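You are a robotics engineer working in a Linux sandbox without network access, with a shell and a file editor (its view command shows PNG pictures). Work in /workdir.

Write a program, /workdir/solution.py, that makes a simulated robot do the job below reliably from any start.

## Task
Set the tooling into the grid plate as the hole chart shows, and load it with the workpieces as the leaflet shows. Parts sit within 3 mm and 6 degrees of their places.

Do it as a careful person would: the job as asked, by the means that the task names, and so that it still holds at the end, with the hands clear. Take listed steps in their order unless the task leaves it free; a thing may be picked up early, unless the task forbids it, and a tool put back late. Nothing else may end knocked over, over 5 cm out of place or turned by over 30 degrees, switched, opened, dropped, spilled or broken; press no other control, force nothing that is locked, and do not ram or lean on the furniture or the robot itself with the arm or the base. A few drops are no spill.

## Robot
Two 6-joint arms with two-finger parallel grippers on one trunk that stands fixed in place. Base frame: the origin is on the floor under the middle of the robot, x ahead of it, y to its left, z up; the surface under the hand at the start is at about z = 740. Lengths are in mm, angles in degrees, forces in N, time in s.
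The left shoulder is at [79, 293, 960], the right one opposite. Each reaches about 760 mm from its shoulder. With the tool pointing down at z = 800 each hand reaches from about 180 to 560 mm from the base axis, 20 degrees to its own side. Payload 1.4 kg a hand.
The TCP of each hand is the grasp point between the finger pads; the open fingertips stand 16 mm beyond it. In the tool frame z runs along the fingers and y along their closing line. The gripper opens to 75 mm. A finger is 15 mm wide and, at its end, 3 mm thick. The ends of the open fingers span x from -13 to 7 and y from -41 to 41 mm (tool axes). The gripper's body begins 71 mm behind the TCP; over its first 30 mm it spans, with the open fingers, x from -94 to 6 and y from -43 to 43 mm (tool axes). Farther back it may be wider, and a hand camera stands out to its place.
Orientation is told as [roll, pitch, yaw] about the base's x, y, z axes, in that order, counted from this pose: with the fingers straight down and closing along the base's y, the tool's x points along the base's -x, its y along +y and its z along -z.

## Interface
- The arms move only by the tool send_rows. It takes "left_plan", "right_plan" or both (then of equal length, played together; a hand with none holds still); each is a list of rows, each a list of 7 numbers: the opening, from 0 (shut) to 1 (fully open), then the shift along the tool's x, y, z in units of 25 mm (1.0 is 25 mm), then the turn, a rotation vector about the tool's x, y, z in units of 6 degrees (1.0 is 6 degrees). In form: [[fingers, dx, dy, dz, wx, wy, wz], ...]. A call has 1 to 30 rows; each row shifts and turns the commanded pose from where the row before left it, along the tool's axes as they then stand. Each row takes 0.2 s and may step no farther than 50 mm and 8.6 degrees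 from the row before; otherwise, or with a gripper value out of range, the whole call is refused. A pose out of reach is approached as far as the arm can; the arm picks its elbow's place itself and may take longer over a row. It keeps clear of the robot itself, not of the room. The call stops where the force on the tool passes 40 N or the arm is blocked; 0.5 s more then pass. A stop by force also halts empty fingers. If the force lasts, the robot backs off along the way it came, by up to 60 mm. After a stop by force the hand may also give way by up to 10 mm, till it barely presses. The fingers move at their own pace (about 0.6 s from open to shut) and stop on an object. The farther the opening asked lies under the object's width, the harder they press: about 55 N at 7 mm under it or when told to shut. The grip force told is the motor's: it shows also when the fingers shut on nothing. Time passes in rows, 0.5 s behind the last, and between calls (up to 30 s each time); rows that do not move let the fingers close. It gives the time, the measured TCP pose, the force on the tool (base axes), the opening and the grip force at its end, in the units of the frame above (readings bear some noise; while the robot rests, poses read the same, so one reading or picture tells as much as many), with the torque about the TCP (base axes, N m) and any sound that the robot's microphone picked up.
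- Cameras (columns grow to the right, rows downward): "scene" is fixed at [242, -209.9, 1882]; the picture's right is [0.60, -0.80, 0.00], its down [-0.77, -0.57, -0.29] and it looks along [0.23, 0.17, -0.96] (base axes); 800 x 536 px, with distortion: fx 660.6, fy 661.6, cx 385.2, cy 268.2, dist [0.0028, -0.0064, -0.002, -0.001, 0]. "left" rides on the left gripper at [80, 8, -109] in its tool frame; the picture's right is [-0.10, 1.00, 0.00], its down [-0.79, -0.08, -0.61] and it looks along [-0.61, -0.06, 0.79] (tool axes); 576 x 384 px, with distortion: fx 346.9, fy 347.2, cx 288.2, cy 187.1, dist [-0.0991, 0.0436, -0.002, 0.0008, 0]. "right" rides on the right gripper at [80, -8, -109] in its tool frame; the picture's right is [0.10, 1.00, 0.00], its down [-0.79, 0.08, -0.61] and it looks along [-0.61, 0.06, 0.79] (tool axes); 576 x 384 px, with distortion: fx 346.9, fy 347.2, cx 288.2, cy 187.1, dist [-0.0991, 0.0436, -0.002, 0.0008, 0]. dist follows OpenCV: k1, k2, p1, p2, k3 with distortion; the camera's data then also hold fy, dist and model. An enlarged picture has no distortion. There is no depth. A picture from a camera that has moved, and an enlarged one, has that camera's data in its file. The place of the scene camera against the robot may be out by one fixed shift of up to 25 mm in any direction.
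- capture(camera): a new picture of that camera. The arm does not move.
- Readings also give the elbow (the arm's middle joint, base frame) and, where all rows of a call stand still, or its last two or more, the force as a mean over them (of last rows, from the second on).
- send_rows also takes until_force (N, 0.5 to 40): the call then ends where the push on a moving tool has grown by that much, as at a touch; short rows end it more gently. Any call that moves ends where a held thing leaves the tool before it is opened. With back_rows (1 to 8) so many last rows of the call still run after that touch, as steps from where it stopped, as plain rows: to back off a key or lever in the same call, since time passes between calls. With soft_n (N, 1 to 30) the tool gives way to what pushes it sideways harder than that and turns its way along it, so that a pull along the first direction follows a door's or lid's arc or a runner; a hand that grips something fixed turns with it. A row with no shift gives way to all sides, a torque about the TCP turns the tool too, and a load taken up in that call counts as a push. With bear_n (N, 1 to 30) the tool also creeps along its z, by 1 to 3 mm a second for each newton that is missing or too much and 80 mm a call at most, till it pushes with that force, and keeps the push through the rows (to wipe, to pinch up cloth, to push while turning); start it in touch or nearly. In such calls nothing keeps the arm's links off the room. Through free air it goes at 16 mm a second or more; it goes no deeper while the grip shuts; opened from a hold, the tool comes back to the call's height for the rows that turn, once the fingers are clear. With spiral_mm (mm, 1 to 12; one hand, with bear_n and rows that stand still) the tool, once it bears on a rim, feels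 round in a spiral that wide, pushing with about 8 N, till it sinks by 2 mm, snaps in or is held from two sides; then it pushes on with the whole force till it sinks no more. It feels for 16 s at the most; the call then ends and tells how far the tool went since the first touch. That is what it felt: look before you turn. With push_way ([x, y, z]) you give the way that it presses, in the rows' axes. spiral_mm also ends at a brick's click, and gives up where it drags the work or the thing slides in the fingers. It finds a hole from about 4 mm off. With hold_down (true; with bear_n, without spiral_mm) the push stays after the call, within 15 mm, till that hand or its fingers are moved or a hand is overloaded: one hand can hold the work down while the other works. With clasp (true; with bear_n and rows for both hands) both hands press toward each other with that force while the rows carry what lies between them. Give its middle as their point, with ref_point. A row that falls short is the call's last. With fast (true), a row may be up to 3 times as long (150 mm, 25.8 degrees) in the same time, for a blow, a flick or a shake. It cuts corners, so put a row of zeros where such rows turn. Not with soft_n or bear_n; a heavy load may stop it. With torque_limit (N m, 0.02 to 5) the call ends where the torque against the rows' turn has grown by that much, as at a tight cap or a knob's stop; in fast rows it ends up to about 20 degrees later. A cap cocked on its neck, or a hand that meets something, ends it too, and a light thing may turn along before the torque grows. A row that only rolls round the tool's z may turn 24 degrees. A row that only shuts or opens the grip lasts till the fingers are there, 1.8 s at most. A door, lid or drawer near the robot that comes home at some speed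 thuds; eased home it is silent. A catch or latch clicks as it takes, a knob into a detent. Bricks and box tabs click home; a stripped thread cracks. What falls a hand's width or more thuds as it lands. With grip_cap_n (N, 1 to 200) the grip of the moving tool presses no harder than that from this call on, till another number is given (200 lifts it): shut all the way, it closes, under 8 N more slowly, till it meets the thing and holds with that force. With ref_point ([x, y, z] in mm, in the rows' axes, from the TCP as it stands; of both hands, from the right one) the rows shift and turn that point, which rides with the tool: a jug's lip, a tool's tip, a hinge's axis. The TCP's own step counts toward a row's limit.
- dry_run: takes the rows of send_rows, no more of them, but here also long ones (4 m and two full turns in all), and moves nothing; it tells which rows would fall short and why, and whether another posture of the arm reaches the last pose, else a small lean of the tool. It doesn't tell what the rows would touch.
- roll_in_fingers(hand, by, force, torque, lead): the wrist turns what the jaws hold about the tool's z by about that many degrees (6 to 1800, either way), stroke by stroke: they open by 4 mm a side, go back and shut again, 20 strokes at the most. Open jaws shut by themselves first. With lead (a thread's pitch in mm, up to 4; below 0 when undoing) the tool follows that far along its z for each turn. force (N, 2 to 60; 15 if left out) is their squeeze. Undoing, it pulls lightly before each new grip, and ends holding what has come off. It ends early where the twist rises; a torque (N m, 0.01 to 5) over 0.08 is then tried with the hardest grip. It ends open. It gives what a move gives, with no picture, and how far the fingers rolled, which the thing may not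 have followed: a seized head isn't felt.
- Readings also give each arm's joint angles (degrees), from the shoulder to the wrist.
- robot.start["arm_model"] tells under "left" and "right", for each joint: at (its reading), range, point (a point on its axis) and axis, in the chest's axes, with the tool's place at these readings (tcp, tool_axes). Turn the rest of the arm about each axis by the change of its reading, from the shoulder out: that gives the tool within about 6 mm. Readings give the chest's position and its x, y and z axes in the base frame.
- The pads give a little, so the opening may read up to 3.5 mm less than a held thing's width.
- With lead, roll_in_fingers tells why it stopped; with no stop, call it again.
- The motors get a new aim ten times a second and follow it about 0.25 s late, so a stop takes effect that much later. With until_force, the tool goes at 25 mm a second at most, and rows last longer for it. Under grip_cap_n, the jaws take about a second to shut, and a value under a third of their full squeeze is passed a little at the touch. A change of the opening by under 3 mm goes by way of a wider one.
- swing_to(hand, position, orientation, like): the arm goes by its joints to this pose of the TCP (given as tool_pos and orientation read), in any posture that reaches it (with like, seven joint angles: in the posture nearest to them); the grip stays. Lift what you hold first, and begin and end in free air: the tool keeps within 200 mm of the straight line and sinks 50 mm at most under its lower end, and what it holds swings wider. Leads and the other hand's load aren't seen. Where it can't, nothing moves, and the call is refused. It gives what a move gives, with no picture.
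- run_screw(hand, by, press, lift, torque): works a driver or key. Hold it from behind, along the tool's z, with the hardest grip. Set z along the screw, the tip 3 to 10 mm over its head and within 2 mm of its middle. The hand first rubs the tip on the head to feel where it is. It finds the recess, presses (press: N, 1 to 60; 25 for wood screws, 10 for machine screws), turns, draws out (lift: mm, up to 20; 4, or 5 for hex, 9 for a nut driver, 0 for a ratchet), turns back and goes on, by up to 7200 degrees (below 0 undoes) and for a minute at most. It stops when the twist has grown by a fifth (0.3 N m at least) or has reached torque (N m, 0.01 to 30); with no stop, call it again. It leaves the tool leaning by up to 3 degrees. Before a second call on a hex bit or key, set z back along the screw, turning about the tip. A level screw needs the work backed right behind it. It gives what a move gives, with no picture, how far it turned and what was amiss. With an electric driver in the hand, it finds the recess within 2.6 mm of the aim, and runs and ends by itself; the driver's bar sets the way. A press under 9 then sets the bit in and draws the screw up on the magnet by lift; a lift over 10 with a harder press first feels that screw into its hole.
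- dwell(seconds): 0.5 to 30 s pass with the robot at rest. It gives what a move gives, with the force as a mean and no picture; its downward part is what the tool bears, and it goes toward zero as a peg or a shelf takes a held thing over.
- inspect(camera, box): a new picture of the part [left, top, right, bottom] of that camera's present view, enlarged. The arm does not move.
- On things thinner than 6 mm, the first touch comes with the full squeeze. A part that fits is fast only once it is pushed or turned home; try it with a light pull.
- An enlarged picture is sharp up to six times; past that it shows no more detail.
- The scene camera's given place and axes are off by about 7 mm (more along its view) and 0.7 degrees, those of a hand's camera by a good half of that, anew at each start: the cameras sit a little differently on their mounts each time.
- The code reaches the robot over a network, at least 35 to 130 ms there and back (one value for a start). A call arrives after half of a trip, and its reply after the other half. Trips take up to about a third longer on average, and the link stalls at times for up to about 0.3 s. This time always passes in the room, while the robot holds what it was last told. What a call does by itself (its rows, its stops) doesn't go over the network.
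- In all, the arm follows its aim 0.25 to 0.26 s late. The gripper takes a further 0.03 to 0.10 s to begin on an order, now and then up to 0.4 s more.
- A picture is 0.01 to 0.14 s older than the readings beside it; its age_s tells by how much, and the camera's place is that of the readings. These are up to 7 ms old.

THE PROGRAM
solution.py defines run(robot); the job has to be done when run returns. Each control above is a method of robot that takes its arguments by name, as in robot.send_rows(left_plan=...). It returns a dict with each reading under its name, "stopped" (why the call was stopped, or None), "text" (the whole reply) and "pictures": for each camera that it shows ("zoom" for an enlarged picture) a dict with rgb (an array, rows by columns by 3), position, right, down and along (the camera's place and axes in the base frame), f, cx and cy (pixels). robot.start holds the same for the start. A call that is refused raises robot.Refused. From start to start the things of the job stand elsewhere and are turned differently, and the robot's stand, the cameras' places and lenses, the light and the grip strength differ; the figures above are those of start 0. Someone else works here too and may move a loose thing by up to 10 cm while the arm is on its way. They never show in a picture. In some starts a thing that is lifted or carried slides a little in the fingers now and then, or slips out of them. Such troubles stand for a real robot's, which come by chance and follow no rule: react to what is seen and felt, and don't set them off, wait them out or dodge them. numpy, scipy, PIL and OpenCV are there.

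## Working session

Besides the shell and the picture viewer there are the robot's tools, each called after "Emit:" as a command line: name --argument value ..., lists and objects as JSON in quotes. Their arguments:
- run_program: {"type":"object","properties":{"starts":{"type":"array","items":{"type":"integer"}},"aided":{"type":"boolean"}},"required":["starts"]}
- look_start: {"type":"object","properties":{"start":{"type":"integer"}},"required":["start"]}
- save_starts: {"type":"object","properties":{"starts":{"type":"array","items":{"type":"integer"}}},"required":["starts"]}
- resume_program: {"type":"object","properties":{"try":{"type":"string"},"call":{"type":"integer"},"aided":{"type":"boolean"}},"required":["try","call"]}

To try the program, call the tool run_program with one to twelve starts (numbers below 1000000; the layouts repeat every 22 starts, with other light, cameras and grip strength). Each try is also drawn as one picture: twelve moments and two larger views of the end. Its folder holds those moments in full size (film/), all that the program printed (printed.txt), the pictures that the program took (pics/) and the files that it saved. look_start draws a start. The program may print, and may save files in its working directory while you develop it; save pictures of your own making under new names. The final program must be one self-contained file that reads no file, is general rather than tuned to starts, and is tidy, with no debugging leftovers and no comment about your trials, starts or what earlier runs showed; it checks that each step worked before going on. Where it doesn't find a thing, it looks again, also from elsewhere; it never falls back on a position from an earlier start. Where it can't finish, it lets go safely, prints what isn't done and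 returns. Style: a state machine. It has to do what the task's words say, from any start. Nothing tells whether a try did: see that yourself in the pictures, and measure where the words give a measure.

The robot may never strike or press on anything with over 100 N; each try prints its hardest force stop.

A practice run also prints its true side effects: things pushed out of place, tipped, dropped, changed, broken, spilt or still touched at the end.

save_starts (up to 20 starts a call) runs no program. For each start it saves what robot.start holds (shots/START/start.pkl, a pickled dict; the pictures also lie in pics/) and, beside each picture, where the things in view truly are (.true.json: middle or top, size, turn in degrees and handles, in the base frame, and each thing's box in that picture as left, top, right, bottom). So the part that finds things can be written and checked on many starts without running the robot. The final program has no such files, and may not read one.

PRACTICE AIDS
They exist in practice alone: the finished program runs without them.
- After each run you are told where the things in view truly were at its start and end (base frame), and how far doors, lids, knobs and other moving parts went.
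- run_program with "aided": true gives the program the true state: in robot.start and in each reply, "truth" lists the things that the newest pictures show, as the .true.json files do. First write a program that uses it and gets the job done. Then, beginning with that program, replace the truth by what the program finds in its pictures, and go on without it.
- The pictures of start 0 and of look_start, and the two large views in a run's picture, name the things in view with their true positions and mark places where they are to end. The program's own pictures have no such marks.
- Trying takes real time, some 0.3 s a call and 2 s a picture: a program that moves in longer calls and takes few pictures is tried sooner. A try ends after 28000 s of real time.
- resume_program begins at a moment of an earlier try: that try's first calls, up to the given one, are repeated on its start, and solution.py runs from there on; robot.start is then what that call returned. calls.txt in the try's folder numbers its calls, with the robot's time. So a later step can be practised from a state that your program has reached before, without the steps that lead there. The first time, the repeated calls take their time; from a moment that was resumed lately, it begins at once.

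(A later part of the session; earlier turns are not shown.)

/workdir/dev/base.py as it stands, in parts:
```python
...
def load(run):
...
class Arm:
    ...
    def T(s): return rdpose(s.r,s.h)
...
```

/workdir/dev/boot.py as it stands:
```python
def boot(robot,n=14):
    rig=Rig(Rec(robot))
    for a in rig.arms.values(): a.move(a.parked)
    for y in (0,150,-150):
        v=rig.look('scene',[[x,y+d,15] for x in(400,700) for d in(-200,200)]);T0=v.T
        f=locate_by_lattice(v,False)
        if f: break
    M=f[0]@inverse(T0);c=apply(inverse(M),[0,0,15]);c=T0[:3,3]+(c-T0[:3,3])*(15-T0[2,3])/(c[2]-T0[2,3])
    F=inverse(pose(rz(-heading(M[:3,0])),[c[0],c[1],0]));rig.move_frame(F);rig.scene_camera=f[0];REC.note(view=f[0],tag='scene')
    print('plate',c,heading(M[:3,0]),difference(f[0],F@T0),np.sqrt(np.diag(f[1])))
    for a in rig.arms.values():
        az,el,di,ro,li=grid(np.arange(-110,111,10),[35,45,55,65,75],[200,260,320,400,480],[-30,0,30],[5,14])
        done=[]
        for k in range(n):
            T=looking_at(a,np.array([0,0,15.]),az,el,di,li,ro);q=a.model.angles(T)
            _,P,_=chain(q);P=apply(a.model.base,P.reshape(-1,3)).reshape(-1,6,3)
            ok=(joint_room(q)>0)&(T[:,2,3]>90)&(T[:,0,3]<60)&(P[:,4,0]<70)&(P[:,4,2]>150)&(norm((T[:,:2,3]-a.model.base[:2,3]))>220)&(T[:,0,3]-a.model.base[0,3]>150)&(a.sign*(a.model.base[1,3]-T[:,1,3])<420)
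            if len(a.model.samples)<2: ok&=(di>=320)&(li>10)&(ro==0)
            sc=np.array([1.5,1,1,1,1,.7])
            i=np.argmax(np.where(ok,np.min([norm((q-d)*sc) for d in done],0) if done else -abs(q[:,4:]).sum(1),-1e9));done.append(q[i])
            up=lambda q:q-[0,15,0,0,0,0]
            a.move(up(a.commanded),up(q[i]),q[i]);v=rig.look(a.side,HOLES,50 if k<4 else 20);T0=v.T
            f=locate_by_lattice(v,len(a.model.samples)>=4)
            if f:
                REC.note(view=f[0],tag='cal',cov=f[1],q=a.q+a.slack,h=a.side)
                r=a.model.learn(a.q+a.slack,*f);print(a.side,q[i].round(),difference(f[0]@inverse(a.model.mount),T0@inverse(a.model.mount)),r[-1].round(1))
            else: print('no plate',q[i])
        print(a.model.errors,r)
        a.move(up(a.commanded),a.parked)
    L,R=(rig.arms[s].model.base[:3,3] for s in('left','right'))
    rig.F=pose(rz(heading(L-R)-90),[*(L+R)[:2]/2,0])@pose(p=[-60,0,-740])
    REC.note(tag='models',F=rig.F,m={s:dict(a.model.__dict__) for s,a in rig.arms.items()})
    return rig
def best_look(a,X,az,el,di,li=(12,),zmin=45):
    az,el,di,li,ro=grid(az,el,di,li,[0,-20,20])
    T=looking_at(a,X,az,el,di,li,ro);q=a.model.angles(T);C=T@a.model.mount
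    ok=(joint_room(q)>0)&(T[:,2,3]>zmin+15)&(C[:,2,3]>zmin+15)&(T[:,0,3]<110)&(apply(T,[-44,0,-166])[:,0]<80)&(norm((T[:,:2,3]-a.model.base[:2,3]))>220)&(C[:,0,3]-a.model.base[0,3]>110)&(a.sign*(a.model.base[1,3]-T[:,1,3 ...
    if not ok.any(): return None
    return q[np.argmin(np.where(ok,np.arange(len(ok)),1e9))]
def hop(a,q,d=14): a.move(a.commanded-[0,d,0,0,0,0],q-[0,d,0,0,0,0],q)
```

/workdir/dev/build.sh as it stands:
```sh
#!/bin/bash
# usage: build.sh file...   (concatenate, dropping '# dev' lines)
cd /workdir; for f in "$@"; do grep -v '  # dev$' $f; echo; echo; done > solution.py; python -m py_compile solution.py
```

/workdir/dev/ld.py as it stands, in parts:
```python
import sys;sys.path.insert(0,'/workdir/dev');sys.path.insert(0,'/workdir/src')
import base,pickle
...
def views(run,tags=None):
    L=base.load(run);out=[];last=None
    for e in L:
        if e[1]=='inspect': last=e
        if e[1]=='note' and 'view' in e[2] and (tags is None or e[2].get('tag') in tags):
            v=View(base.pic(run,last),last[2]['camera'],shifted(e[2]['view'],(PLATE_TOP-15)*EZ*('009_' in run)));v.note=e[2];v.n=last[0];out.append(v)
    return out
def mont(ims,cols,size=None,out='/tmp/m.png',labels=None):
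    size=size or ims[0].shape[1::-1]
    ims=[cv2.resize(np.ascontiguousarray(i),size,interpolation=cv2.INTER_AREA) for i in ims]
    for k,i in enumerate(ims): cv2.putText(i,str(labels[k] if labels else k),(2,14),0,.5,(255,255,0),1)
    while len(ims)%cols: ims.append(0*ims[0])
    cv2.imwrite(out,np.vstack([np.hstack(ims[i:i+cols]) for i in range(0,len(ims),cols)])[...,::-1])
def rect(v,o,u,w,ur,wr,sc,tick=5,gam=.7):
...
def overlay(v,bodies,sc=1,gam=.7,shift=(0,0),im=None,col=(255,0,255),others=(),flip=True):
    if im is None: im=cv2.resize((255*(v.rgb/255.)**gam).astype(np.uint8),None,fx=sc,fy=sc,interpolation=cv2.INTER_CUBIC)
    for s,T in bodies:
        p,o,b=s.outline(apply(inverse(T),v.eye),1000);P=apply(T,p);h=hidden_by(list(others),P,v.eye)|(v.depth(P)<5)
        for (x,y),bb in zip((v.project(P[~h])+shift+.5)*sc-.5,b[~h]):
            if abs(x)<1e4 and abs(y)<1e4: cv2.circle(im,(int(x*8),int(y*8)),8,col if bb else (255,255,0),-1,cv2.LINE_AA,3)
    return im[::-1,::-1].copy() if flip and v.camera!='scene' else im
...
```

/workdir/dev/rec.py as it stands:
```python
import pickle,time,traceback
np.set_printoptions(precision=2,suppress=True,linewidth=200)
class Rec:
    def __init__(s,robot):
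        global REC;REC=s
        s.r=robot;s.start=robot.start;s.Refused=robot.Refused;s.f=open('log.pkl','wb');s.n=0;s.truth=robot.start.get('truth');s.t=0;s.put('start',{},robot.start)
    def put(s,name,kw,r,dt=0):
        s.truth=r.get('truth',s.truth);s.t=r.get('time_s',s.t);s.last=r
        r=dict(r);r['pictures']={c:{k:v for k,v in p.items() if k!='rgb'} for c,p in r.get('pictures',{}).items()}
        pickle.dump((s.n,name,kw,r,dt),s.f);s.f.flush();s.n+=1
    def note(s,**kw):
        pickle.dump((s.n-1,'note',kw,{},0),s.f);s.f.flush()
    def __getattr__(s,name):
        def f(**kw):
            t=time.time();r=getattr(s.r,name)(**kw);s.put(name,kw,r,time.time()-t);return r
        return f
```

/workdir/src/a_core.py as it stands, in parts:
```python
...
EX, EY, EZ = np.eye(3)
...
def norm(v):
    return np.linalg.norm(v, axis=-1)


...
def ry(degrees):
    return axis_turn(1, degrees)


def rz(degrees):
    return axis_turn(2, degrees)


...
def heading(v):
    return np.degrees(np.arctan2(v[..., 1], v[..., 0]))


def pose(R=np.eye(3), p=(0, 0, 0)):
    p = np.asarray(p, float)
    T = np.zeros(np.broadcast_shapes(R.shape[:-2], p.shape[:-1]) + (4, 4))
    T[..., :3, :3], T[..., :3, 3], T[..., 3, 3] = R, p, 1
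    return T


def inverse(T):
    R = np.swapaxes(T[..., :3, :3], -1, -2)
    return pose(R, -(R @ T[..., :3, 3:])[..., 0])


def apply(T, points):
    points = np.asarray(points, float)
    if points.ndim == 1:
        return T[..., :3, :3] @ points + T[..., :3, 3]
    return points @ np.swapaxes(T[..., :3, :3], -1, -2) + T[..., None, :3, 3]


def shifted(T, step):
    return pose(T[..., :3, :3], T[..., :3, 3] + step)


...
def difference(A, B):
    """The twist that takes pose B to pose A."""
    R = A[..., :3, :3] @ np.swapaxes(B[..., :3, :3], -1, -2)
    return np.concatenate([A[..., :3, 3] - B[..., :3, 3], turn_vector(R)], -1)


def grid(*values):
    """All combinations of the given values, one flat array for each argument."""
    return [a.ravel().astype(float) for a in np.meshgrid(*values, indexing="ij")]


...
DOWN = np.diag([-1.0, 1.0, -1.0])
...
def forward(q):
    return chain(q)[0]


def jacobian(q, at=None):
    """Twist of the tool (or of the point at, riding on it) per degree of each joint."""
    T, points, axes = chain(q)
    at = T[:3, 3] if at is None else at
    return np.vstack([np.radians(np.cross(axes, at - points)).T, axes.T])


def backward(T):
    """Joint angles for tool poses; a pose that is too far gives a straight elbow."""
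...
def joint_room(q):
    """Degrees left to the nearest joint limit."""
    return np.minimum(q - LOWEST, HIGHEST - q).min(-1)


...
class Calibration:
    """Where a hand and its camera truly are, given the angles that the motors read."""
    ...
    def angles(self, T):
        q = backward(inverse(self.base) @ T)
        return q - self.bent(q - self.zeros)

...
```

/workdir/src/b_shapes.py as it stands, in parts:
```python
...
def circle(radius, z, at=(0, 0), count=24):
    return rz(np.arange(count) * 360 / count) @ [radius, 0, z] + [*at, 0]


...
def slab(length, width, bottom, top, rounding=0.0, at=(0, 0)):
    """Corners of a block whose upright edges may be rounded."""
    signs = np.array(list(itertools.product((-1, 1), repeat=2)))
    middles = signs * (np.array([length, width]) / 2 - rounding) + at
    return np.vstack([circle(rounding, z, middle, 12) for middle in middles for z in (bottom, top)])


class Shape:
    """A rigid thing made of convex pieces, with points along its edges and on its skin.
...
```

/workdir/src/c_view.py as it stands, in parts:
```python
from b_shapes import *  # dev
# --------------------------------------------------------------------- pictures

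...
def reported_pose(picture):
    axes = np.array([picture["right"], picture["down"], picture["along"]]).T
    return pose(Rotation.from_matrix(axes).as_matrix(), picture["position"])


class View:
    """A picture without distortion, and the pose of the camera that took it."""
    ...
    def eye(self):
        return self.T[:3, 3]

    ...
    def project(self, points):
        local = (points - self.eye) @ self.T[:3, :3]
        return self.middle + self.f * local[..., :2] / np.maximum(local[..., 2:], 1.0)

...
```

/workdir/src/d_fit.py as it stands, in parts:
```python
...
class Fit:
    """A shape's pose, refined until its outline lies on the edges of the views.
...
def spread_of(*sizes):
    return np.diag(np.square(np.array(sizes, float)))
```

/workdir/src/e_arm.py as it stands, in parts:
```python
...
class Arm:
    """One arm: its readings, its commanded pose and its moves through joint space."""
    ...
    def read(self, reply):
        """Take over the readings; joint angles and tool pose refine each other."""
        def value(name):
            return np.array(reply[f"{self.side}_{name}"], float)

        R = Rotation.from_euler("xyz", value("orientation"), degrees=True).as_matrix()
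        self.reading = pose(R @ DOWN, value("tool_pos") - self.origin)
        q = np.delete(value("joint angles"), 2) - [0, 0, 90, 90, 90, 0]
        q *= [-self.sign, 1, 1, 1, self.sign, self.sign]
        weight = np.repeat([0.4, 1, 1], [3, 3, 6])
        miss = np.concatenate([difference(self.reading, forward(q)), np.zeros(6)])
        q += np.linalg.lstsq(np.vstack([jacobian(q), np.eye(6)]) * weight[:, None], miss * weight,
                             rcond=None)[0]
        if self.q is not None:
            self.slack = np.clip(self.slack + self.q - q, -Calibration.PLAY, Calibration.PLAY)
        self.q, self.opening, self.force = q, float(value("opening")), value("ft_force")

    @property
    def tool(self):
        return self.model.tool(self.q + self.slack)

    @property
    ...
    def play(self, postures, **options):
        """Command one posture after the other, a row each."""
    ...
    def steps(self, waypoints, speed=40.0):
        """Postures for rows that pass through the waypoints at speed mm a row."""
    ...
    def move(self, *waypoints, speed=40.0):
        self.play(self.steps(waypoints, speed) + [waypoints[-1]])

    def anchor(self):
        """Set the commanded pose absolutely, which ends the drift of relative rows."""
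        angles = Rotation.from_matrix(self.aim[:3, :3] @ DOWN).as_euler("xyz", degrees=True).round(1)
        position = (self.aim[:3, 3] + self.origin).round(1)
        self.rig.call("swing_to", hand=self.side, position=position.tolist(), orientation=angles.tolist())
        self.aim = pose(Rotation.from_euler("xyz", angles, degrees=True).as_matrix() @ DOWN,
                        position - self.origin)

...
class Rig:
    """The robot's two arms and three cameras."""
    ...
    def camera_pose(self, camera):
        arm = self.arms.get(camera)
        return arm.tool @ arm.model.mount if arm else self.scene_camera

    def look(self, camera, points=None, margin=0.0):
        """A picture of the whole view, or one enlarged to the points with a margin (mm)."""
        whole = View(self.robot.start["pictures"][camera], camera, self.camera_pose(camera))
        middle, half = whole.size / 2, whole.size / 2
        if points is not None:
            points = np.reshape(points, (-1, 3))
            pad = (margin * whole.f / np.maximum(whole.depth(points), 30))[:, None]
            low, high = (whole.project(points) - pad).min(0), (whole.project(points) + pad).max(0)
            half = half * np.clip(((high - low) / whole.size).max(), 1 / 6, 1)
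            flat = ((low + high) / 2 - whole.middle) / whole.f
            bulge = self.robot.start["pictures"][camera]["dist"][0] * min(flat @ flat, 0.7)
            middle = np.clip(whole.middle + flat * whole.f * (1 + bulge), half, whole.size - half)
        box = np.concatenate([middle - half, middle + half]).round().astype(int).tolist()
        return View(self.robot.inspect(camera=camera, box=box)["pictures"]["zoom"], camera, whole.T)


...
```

```bash
cd /workdir
ls shots/5 shots/5/pics; cat > /tmp/v9.py <<'E'
import sys;sys.path.insert(0,'/workdir/dev')
from ld import *
ims=[]
for s in (5,7,32,33):
    st=pickle.load(open(f'shots/{s}/start.pkl','rb'));p=st['pictures']['scene'];v=View(p,'scene',reported_pose(p));im=(255*(v.rgb/255.)**.6).astype(np.uint8)
    for z,c in((893,(255,0,0)),(740,(0,255,255))):
      for x in(150,):
        P=np.array([[x,y,z] for y in range(-400,401,50)])
        for q in v.project(P): cv2.circle(im,tuple(q.round().astype(int).clip(-9999,9999)),2,c,-1)
    ims.append(im);print(v.eye)
mont(ims,2,(800,500))
E
python /tmp/v9.py
```

```text
shots/5:
pics
start.pkl

shots/5/pics:
000_left.json
000_left.png
000_left.true.json
000_right.json
000_right.png
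000_right.true.json
000_scene.json
000_scene.png
000_scene.true.json
[ -30.1 -828.3 1060.2]
[  -44.4 -1366.   1273.5]
[ 223.5 -686.9 1707.9]
[ 162.4 -455.2 1692.7]
```

View /tmp/m.png

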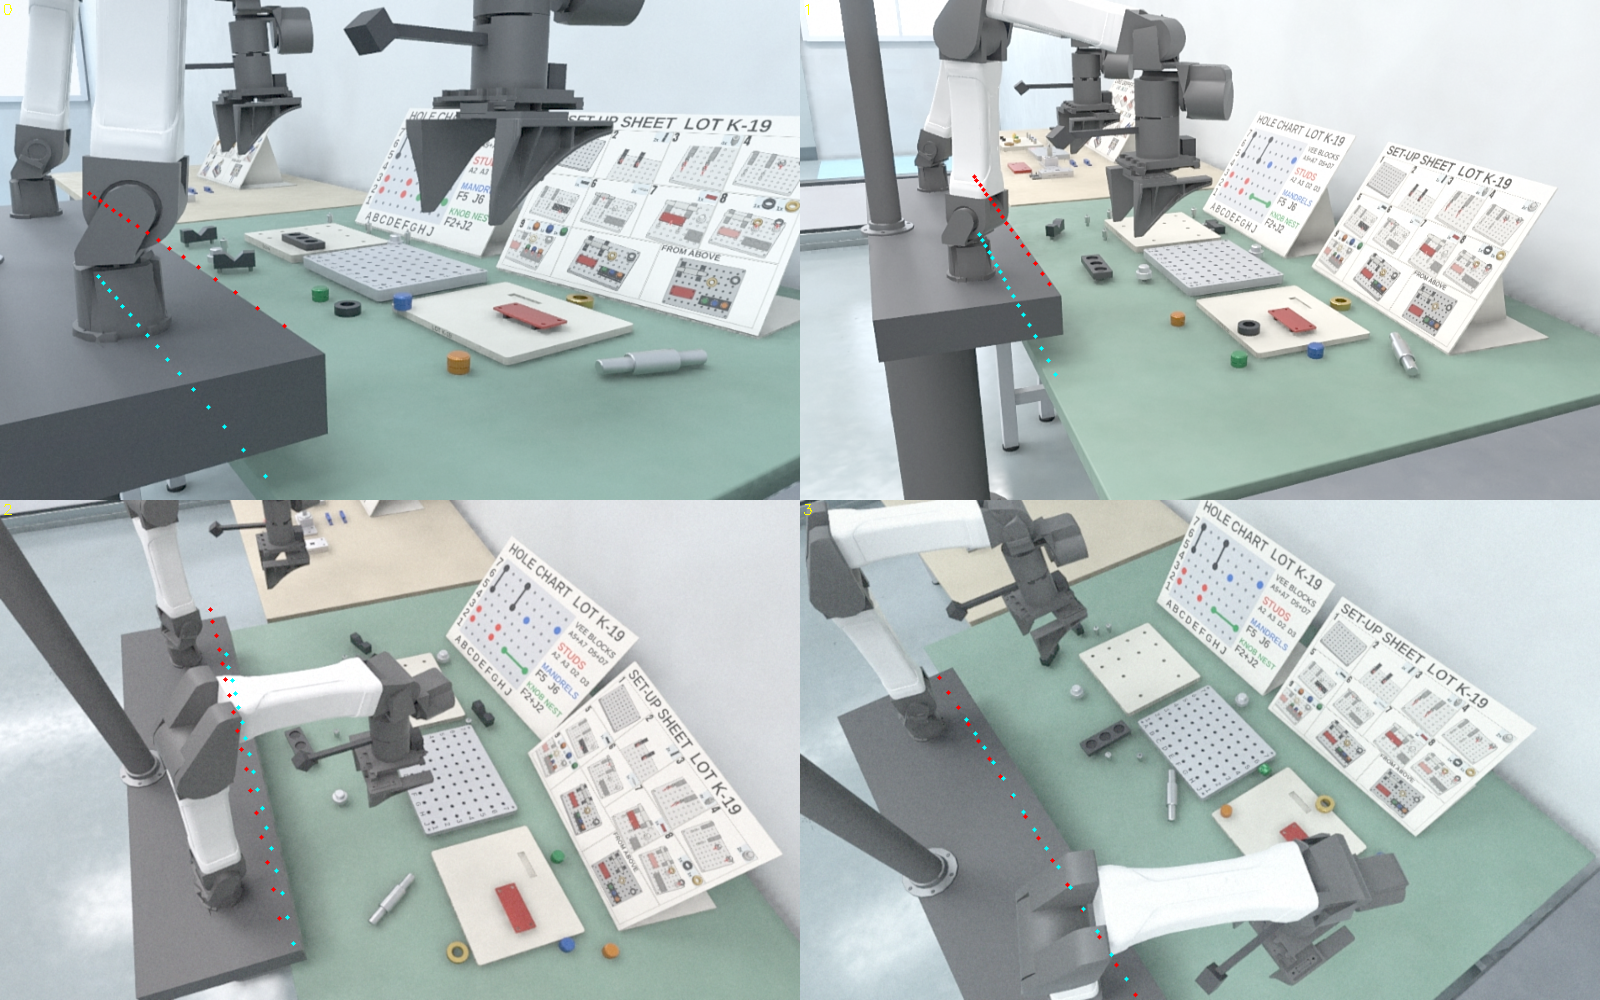

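```bash
cd /workdir && python - <<'E'
s=open('/workdir/src/e_arm.py').read()
s=s.replace('''        self.reading = pose(R @ DOWN, value("tool_pos") - self.origin)
        q = np.delete(value("joint angles"), 2) - [0, 0, 90, 90, 90, 0]
        q *= [-self.sign, 1, 1, 1, self.sign, self.sign]
        weight = np.repeat([0.4, 1, 1], [3, 3, 6])
        miss = np.concatenate([difference(self.reading, forward(q)), np.zeros(6)])
        q += np.linalg.lstsq(np.vstack([jacobian(q), np.eye(6)]) * weight[:, None], miss * weight,
                             rcond=None)[0]
        if self.q is not None:
            self.slack = np.clip(self.slack + self.q - q, -Calibration.PLAY, Calibration.PLAY)
        self.q, self.opening, self.force = q, float(value("opening")), value("ft_force")
''','''        q = np.delete(value("joint angles"), 2) - [0, 0, 90, 90, 90, 0]
        self.update(pose(R @ DOWN, value("tool_pos")), q * [-self.sign, 1, 1, 1, self.sign, self.sign], 1.0)
        self.opening, self.force = float(value("opening")), value("ft_force")

    def update(self, tool, q, trust):
        self.reading = shifted(tool, -self.origin)
        weight = np.repeat([0.4, 1, trust], [3, 3, 6])
        miss = np.concatenate([difference(self.reading, forward(q)), np.zeros(6)])
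        q = q + np.linalg.lstsq(np.vstack([jacobian(q), np.eye(6)]) * weight[:, None], miss * weight,
                                rcond=None)[0]
        if self.q is not None:
            self.slack = np.clip(self.slack + self.q - q, -Calibration.PLAY, Calibration.PLAY)
        self.q = q
''')
s=s.replace('''        return View(self.robot.inspect(camera=camera, box=box)["pictures"]["zoom"], camera, whole.T)
''','''        picture = self.robot.inspect(camera=camera, box=box)["pictures"]["zoom"]
        arm = self.arms.get(camera)
        if arm:
            arm.update(reported_pose(picture) @ inverse(arm.model.given_mount), arm.q, 0.1)
        return View(picture, camera, self.camera_pose(camera))
''')
open('/workdir/src/e_arm.py','w').write(s)
s=open('/workdir/dev/boot.py').read()
s=s.replace("[0,0,15]","[0,0,22]").replace("(15-T0","(22-T0").replace("[0,0,15.]","[0,0,22.]").replace(";print(a.side,q[i].round(),difference(f[0]@inverse(a.model.mount),T0@inverse(a.model.mount)),r[-1].round(1))","").replace("(joint_room(q)>0)&(T[:,2,3]>90)","(joint_room(q)>0)&(q[:,2]>-55)&(T[:,2,3]>90)")
s=s.replace("a.move(up(a.commanded),up(q[i]),q[i]);","a.move(up(a.commanded),up(q[i]),q[i],q[i]);")
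open('/workdir/dev/boot.py','w').write(s)
E
cat > dev/e6.py <<'E'
def run(robot):
    rig=boot(robot,10);L,R=rig.arms['left'],rig.arms['right']
    X=apply(rig.F,[400,120,880.])
    q=best_look(R,X+[0,0,70],[70,60,50,40],[5,10,15,20],[330,300,360],li=(8,0))
    hop(R,q)
    for yaw,g in ((-20,75),(-20,20),(70,75),(70,20),(-110,75),(-110,20),(25,75),(-65,0)):
        qq=L.model.angles(pose(rz(yaw)@DOWN,X));L.grip=g
        if joint_room(qq)<0: print('skip',qq);continue
        L.move(qq,qq,qq,qq)
        for m,c in((130,[0,0,70]),(60,[0,0,30])):
            v=rig.look('right',X+c,m);REC.note(view=v.T,tag='hand',T=L.tool,op=L.opening,q=L.q,base=L.model.base)
        v=rig.look('left');REC.note(view=v.T,tag='own',T=L.tool,op=L.opening)
        v=rig.look('scene',X+[0,0,70],150);REC.note(view=v.T,tag='hs',T=L.tool,op=L.opening,q=L.q,base=L.model.base)
    L.move(L.parked)
    for y in(-250,0):
        q=best_look(R,np.array([220,y,80.]),[0,15,30,-15],[20,25,30],[550,500,600],li=(8,0));hop(R,q);v=rig.look('right');REC.note(view=v.T,tag='card')
    R.move(R.parked)
    v=rig.look('scene');REC.note(view=v.T,tag='card')
E
dev/build.sh src/a_core.py src/b_shapes.py src/c_view.py src/d_fit.py src/e_arm.py dev/rec.py dev/boot.py dev/e6.py
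```

```text
(no output)
```

Emit:
run_program --starts '[33]' --aided true

```text
start 33: the program ran to its end; ended at 179 s after 96 calls; force stops 0; side effects: none; picture: runs/010_start33/film.png
truly, at the start (base frame, mm): vee block middle [471.0, 504.0, 758.0], turned -178.0 degrees; vee block middle [374.0, 444.0, 758.0], turned -51.0 degrees; stepped shaft middle [390.0, -56.0, 752.0], turned -124.0 degrees; support stud middle [539.0, 447.0, 756.0], turned -108.0 degrees; support stud middle [509.0, 456.0, 756.0], turned -177.0 degrees; support stud middle [335.0, 98.0, 756.0], turned -15.0 degrees; support stud middle [388.0, 59.0, 756.0], turned 20.0 degrees; blank nameplate middle [530.0, -292.0, 761.0], turned -90.0 degrees; ring mandrel middle [369.0, 300.0, 757.0], turned -131.0 degrees; brass bearing ring middle [625.0, -251.0, 759.0], turned 179.0 degrees; ring mandrel middle [662.0, 63.0, 757.0], turned 51.0 degrees; black bearing ring middle [570.0, -417.0, 747.0], turned -115.0 degrees; knob nest middle [354.0, 145.0, 752.0], turned 2.0 degrees; green knob middle [585.0, -116.0, 752.0], turned 0.0 degrees; blue knob middle [632.0, -399.0, 750.0], turned -46.0 degrees; orange knob middle [455.0, -153.0, 762.0], turned 58.0 degrees
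truly, at the end (base frame, mm): vee block middle [471.0, 504.0, 758.0], turned -178.0 degrees; vee block middle [374.0, 444.0, 758.0], turned -51.0 degrees; stepped shaft middle [390.0, -56.0, 752.0], turned -124.0 degrees; support stud middle [539.0, 447.0, 756.0], turned -108.0 degrees; support stud middle [509.0, 456.0, 756.0], turned -177.0 degrees; support stud middle [335.0, 98.0, 756.0], turned -15.0 degrees; support stud middle [388.0, 59.0, 756.0], turned 20.0 degrees; blank nameplate middle [530.0, -292.0, 761.0], turned -90.0 degrees; ring mandrel middle [369.0, 300.0, 757.0], turned -131.0 degrees; brass bearing ring middle [625.0, -251.0, 759.0], turned 179.0 degrees; ring mandrel middle [662.0, 63.0, 757.0], turned 51.0 degrees; black bearing ring middle [570.0, -417.0, 747.0], turned -115.0 degrees; knob nest middle [354.0, 145.0, 752.0], turned 2.0 degrees; green knob middle [585.0, -116.0, 752.0], turned 0.0 degrees; blue knob middle [632.0, -399.0, 750.0], turned -46.0 degrees; orange knob middle [455.0, -153.0, 762.0], turned 58.0 degrees
plate [555.03  35.54  22.  ] -0.024456922378999532 [18.37 12.97  5.48 -0.6   0.97  0.01] [0.68 0.59 0.61 0.04 0.04 0.02]
[ 4.15 16.84  1.07 -0.32 -0.57  0.1   0.01  0.61 -0.87 -3.56 -0.02  0.31  0.   -0.03 -0.02 -0.16  0.22  0.    0.81 -2.4   9.37  0.28  0.23  0.05] [3.8  4.93 4.33 2.87 2.81 3.96 5.02 3.71 5.99 5.71]
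[33.38 13.61 -1.05 -0.18 -0.96  0.24  0.03  0.15  0.44  1.17 -0.   -1.14  0.   -0.01  0.   -0.06 -0.04  0.   -0.95  0.08 -6.3   0.23  0.03  0.01] [1.92 2.73 2.44 2.29 1.26 2.29 4.34 2.42 1.79 2.52]
```

```bash
cd /workdir && cat > /tmp/v10.py <<'E'
import sys;sys.path.insert(0,'/workdir/dev')
from ld import *
V=views('runs/010_start33',('hand',))
ims=[]
for i,v in enumerate(V):
    v.T=inverse(v.note['T'])@v.T
    if i%2==0: print(i,v.eye,v.note['op'])
for i in range(0,len(V),2):
    v=V[i]
    if abs(v.eye[1])>abs(v.eye[0]): ims.append(rect(v,[0,0,0],EX,-EZ,(-130,110),(-25,215),2,20,.5))
    else: ims.append(rect(v,[-20,0,0],EY,-EZ,(-120,120),(-25,215),2,20,.5))
mont(ims,4)
E
python /tmp/v10.py
```

```text
0 [  -7.27 -330.27  -96.9 ] 75.0
2 [  -5.71 -329.54  -97.33] 19.7
4 [ 325.51   -4.06 -104.06] 75.0
6 [ 326.52   -3.74 -103.21] 19.7
8 [-331.21   -3.53  -99.83] 75.0
10 [-329.85   -2.15  -99.73] 19.7
12 [ 225.49 -235.47  -97.79] 75.0
14 [-233.26 -235.7   -98.64] 0.0
```

View /tmp/m.png

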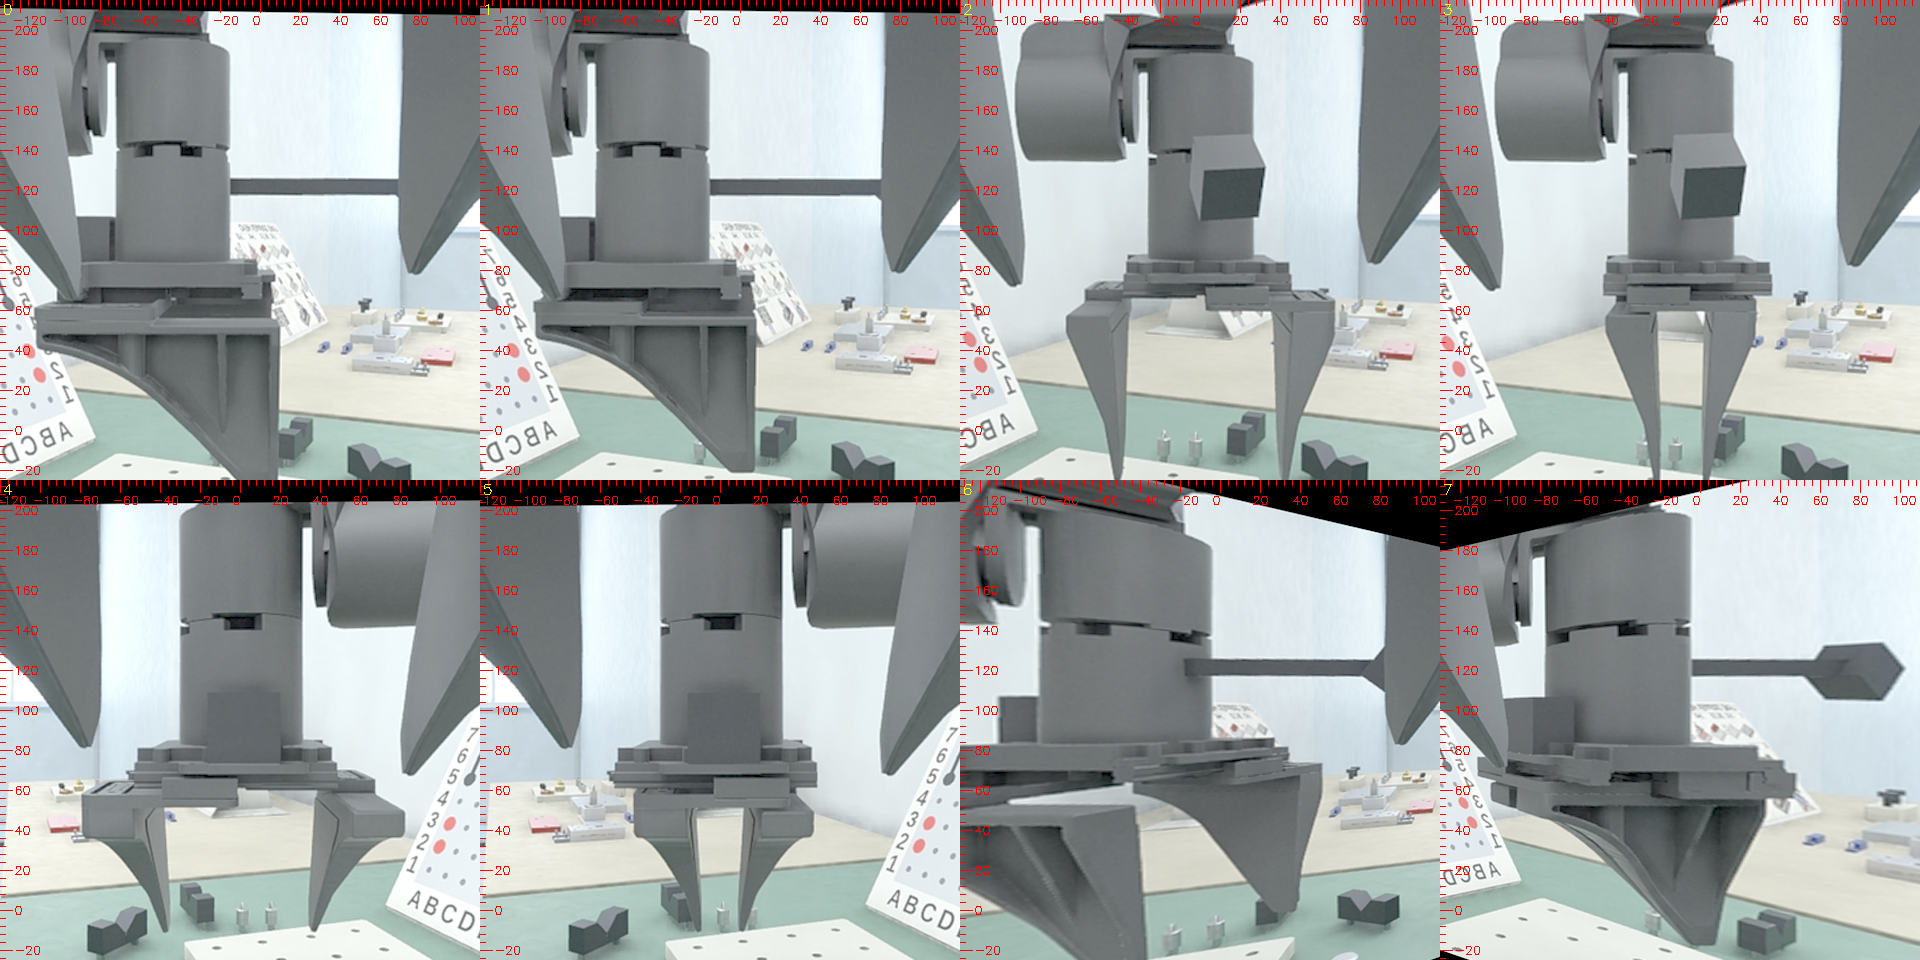

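```bash
cd /workdir && cat > dev/m3.py <<'E'
import sys;sys.path.insert(0,'/workdir/dev')
from ld import *
V=views('runs/010_start33',('hand','own'))
for v in V: v.T=inverse(v.note['T'])@v.T
H=[v for v in V if v.note['tag']=='hand'][1::2];O=[v for v in V if v.note['tag']=='own']
ims=[rect(H[1],[0,-11,0],EX,-EZ,(-100,20),(-22,68),6,10,.5),rect(H[6],[0,37.5,0],EX,-EZ,(-100,20),(-22,68),6,10,.5),
 rect(H[3],[7,0,0],EY,-EZ,(-60,60),(-22,68),6,10,.5),rect(O[0],[0,-37.5,0],EX,-EZ,(-100,20),(-22,68),6,10,.5)]
mont(ims,2)
E
python dev/m3.py
```

```text
(no output)
```

View /tmp/m.png

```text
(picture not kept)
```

```bash
cd /workdir
cat >> src/b_shapes.py <<'E'
PLATE = Shape([("plate", slab(195, 245, 4, 22, 5))], spacing=10)
TOOL_TRAY = Shape([("white", slab(200, 230, 0, 17, 6))], spacing=10)
WORK_TRAY = Shape([("white", slab(200, 230, 0, 12, 6))]
                  + [("black", slab(34, 5, 12, 20, at=(0, y))) for y in (-68, -18)], spacing=10)
CARD = Shape([("white", slab(4, 416, 0, 294) @ ry(25).T)], spacing=12)
PLATFORM = Shape([("black", slab(280, 860, 0, 60))], spacing=60)


def finger_section(z, back, inner, outer):
    return [[x, y, z] for x in (back, 6.8) for y in (inner, outer)]


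def finger(side):
    sections = np.array([finger_section(16, -5, 0, 2.8), finger_section(-11, -29.5, 0.3, 7.5),
                         finger_section(-30, -48, 1, 15), finger_section(-54, -94, 1.5, 25)], float)
    return Shape([("black", sections[k:k + 2].reshape(-1, 3) * [1, side, 1]) for k in range(3)], spacing=3)


FINGERS = {side: finger(side) for side in (-1, 1)}


def fingers_at(tool, opening):
    return [(shape, tool @ pose(p=shape.middle + side * opening / 2 * EY)) for side, shape in FINGERS.items()]
E
cat > dev/m4.py <<'E'
import sys;sys.path.insert(0,'/workdir/dev')
from ld import *
V=views('runs/010_start33',('card',));O=views('runs/010_start33',('own',))
F=[e[2]['F'] for e in base.load('runs/010_start33') if e[1]=='note' and 'F' in e[2]][0]
B=[(PLATE,pose(p=PLATE.middle)),(TOOL_TRAY,pose(p=[0,272,8.5])),(PLATFORM,F@pose(p=[28,0,863]))]
f=Fit(WORK_TRAY,pose(p=[-20,-280,10]),spread_of(20,20,.1,.01,.01,4),V,reaches=(30,15,7,3));print(f.T[:3,3],f.support);B.append((WORK_TRAY,f.T))
for y in(240,-230):
    f=max((Fit(CARD,pose(p=CARD.middle+[x,y+d,0]),spread_of(30,30,.1,.01,.01,8),V,reaches=(40,20,10,5)) for x in(150,180) for d in(-30,0,30)),key=lambda f:f.support);print(apply(f.T,-CARD.middle),heading(f.T[:3,0]),f.support);B.append((CARD,f.T))
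ims=[overlay(v,B,2 if v.camera!='scene' else 1) for v in V]+[overlay(v,fingers_at(v.note['T'],v.note['op']),2) for v in O[:1]]
mont(ims,2,(900,600))
E
python dev/m4.py
```

```text
[   0.33 -272.1    10.  ] 0.7082141117154382
[190.14 242.    -0.02] 1.3573274886603806 0.5792686293094214
[ 198.16 -212.97   -0.01] 3.5776693381729117 0.6617025736200121
```

View /tmp/m.png

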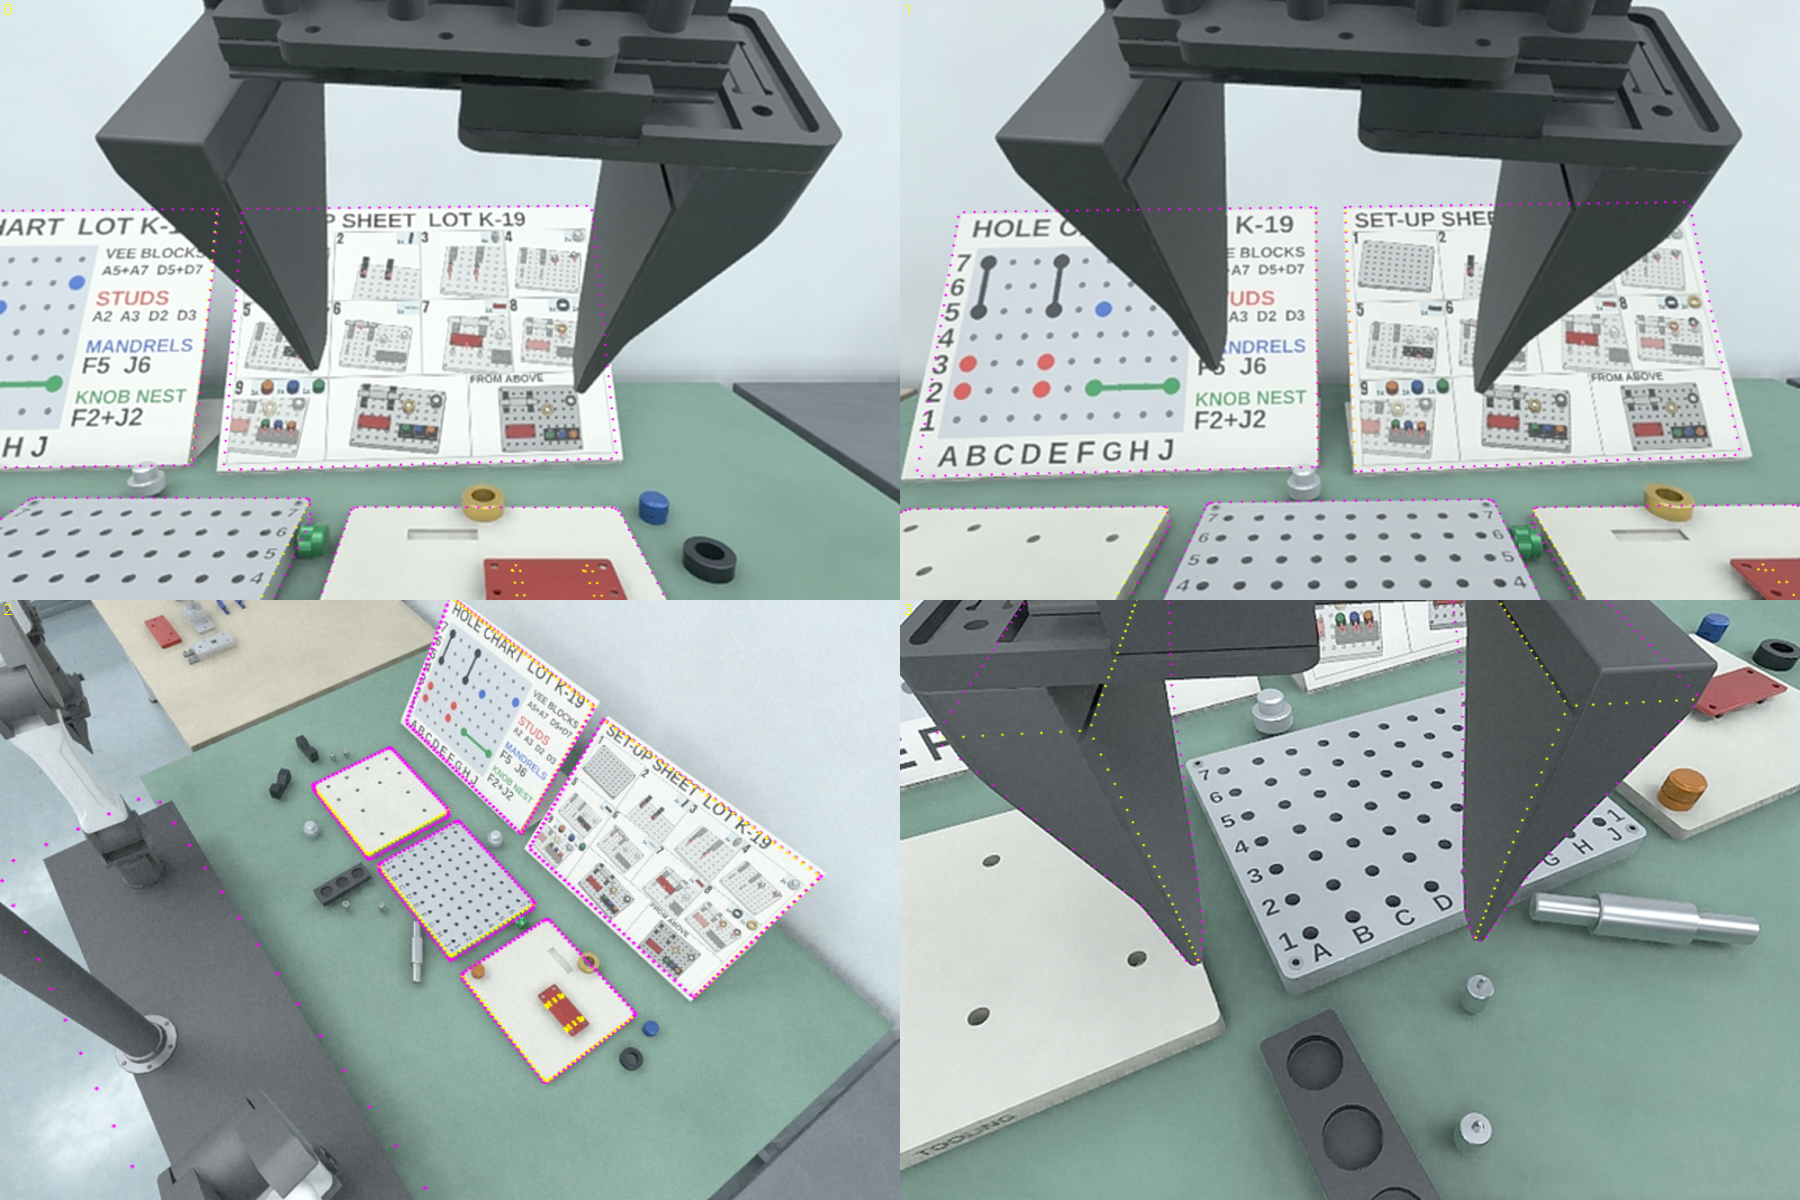

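```bash
cd /workdir
cat > dev/e7.py <<'E'
def run(robot):
    rig=Rig(Rec(robot));rng=np.random.default_rng(int(abs(robot.start['left_tool_pos'][0])*10))
    for a in rig.arms.values(): a.move(a.parked)
    a=rig.arms['left'];B=Arm.FRICTION
    def dith(q,n,hi,lo): return [q+B*(-1)**k*A for k,A in enumerate(np.linspace(hi,lo,n))]+[q]
    def tgt(th,d,az): return pose(rz(az)@ry(-th)@DOWN,rz(-25)@[d,0,-120]+rng.normal(0,4,3))
    for rep in range(2):
     for th,d,az in((5,430,-25),(25,530,-10),(45,620,-25),(0,490,-100)):
      for S,D in(('a',1),('b',2),('c',3),('d',4)):
        T=tgt(th,d,az);q=backward(T);a.move(backward(shifted(T,[*rng.normal(0,20,2),40])));a.anchor();a.move(q)
        s=np.sign(backward(shifted(T,-EZ))-q+[1e-3,0,0,0,1e-3,1e-3]);bias=np.zeros(6)
        for it in range(4):
            if S=='a': a.play(dith(q+bias,10,1.8,.5))
            if S=='b': a.play(dith(q+bias,6,1.3,.7))
            if S=='c': a.play([q+bias-s*abs(B)*2]*2+list(np.linspace(q+bias,q+bias+s*abs(B)*.6,3))+[q+bias+s*abs(B)*.6])
            if S=='d':
                e=q-a.q;g=np.clip(e/.06,-1,1)*abs(B)
                a.play([a.q+g*1.3,q+g*.5,q])
            e=q-a.q;REC.note(tag='settle',S=S,it=it,th=th,e=e,E=difference(forward(a.q),T));bias+=.8*e
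        q0=a.q.copy();T0=forward(q0);c0=a.commanded;z0=0
        for z in(4,12):
            path=backward(shifted(T0,-EZ*np.linspace(z0,z,7)[1:,None]))-q0;sg=np.clip(path[-1]/z/.02,-1,1)*abs(B)
            if D==1: P=list(c0+path)
            if D==2: P=[c0+p+B*.9*(-1)**k for k,p in enumerate(path)]+[c0+path[-1]]
            if D==3: P=list(c0+path)
            if D==4: P=list(q0+path+sg*.7)
            a.play(P);z0=z
            REC.note(tag='desc',D=D,z=z,th=th,e=q0+path[-1]-a.q,E=difference(forward(a.q),shifted(T0,-EZ*z)))
    a.move(a.commanded-[0,15,0,0,0,0],a.parked)
    # press on the mat
    a=rig.arms['right'];P=np.array([t['centre'] for t in REC.truth])
    x,y=grid([300,330,360],np.arange(-450,-100,20));k=np.argmax(norm(np.c_[x,y][:,None]-P[:,:2]).min(1))
    T=pose(ry(-10)@DOWN,np.array([x[k],y[k],756])-a.origin);a.grip=0
    a.move(backward(shifted(T,EZ*220)));a.move(backward(shifted(T,EZ*40)));a.anchor()
    def rep(n): print(n,difference(a.reading,T),a.force,REC.last['stopped'],round(REC.t,1))
    try:
        for z in(10,0,-5,-10,-15,-20,-30,-40):
            a.move(backward(shifted(T,EZ*z)),speed=5);rep(z)
            if norm(a.force)>22: break
    except Stopped as e: rep('stop')
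    a.move(backward(shifted(T,EZ*40)));a.anchor();rep('up')
    try: a.play(a.steps([backward(shifted(T,-EZ*40))],5),until_force=8)
    except Stopped as e: rep('until')
    a.play([a.commanded]*4);rep('hold')
    a.move(backward(shifted(a.aim,EZ*40)));a.play(dith(a.commanded,10,1.8,.5));print('rel',difference(a.reading,a.aim))
    a.anchor();a.play(dith(a.commanded,10,1.8,.5));print('abs',difference(a.reading,a.aim))
E
dev/build.sh src/a_core.py src/b_shapes.py src/c_view.py src/d_fit.py src/e_arm.py dev/rec.py dev/e7.py
```

```text
(no output)
```

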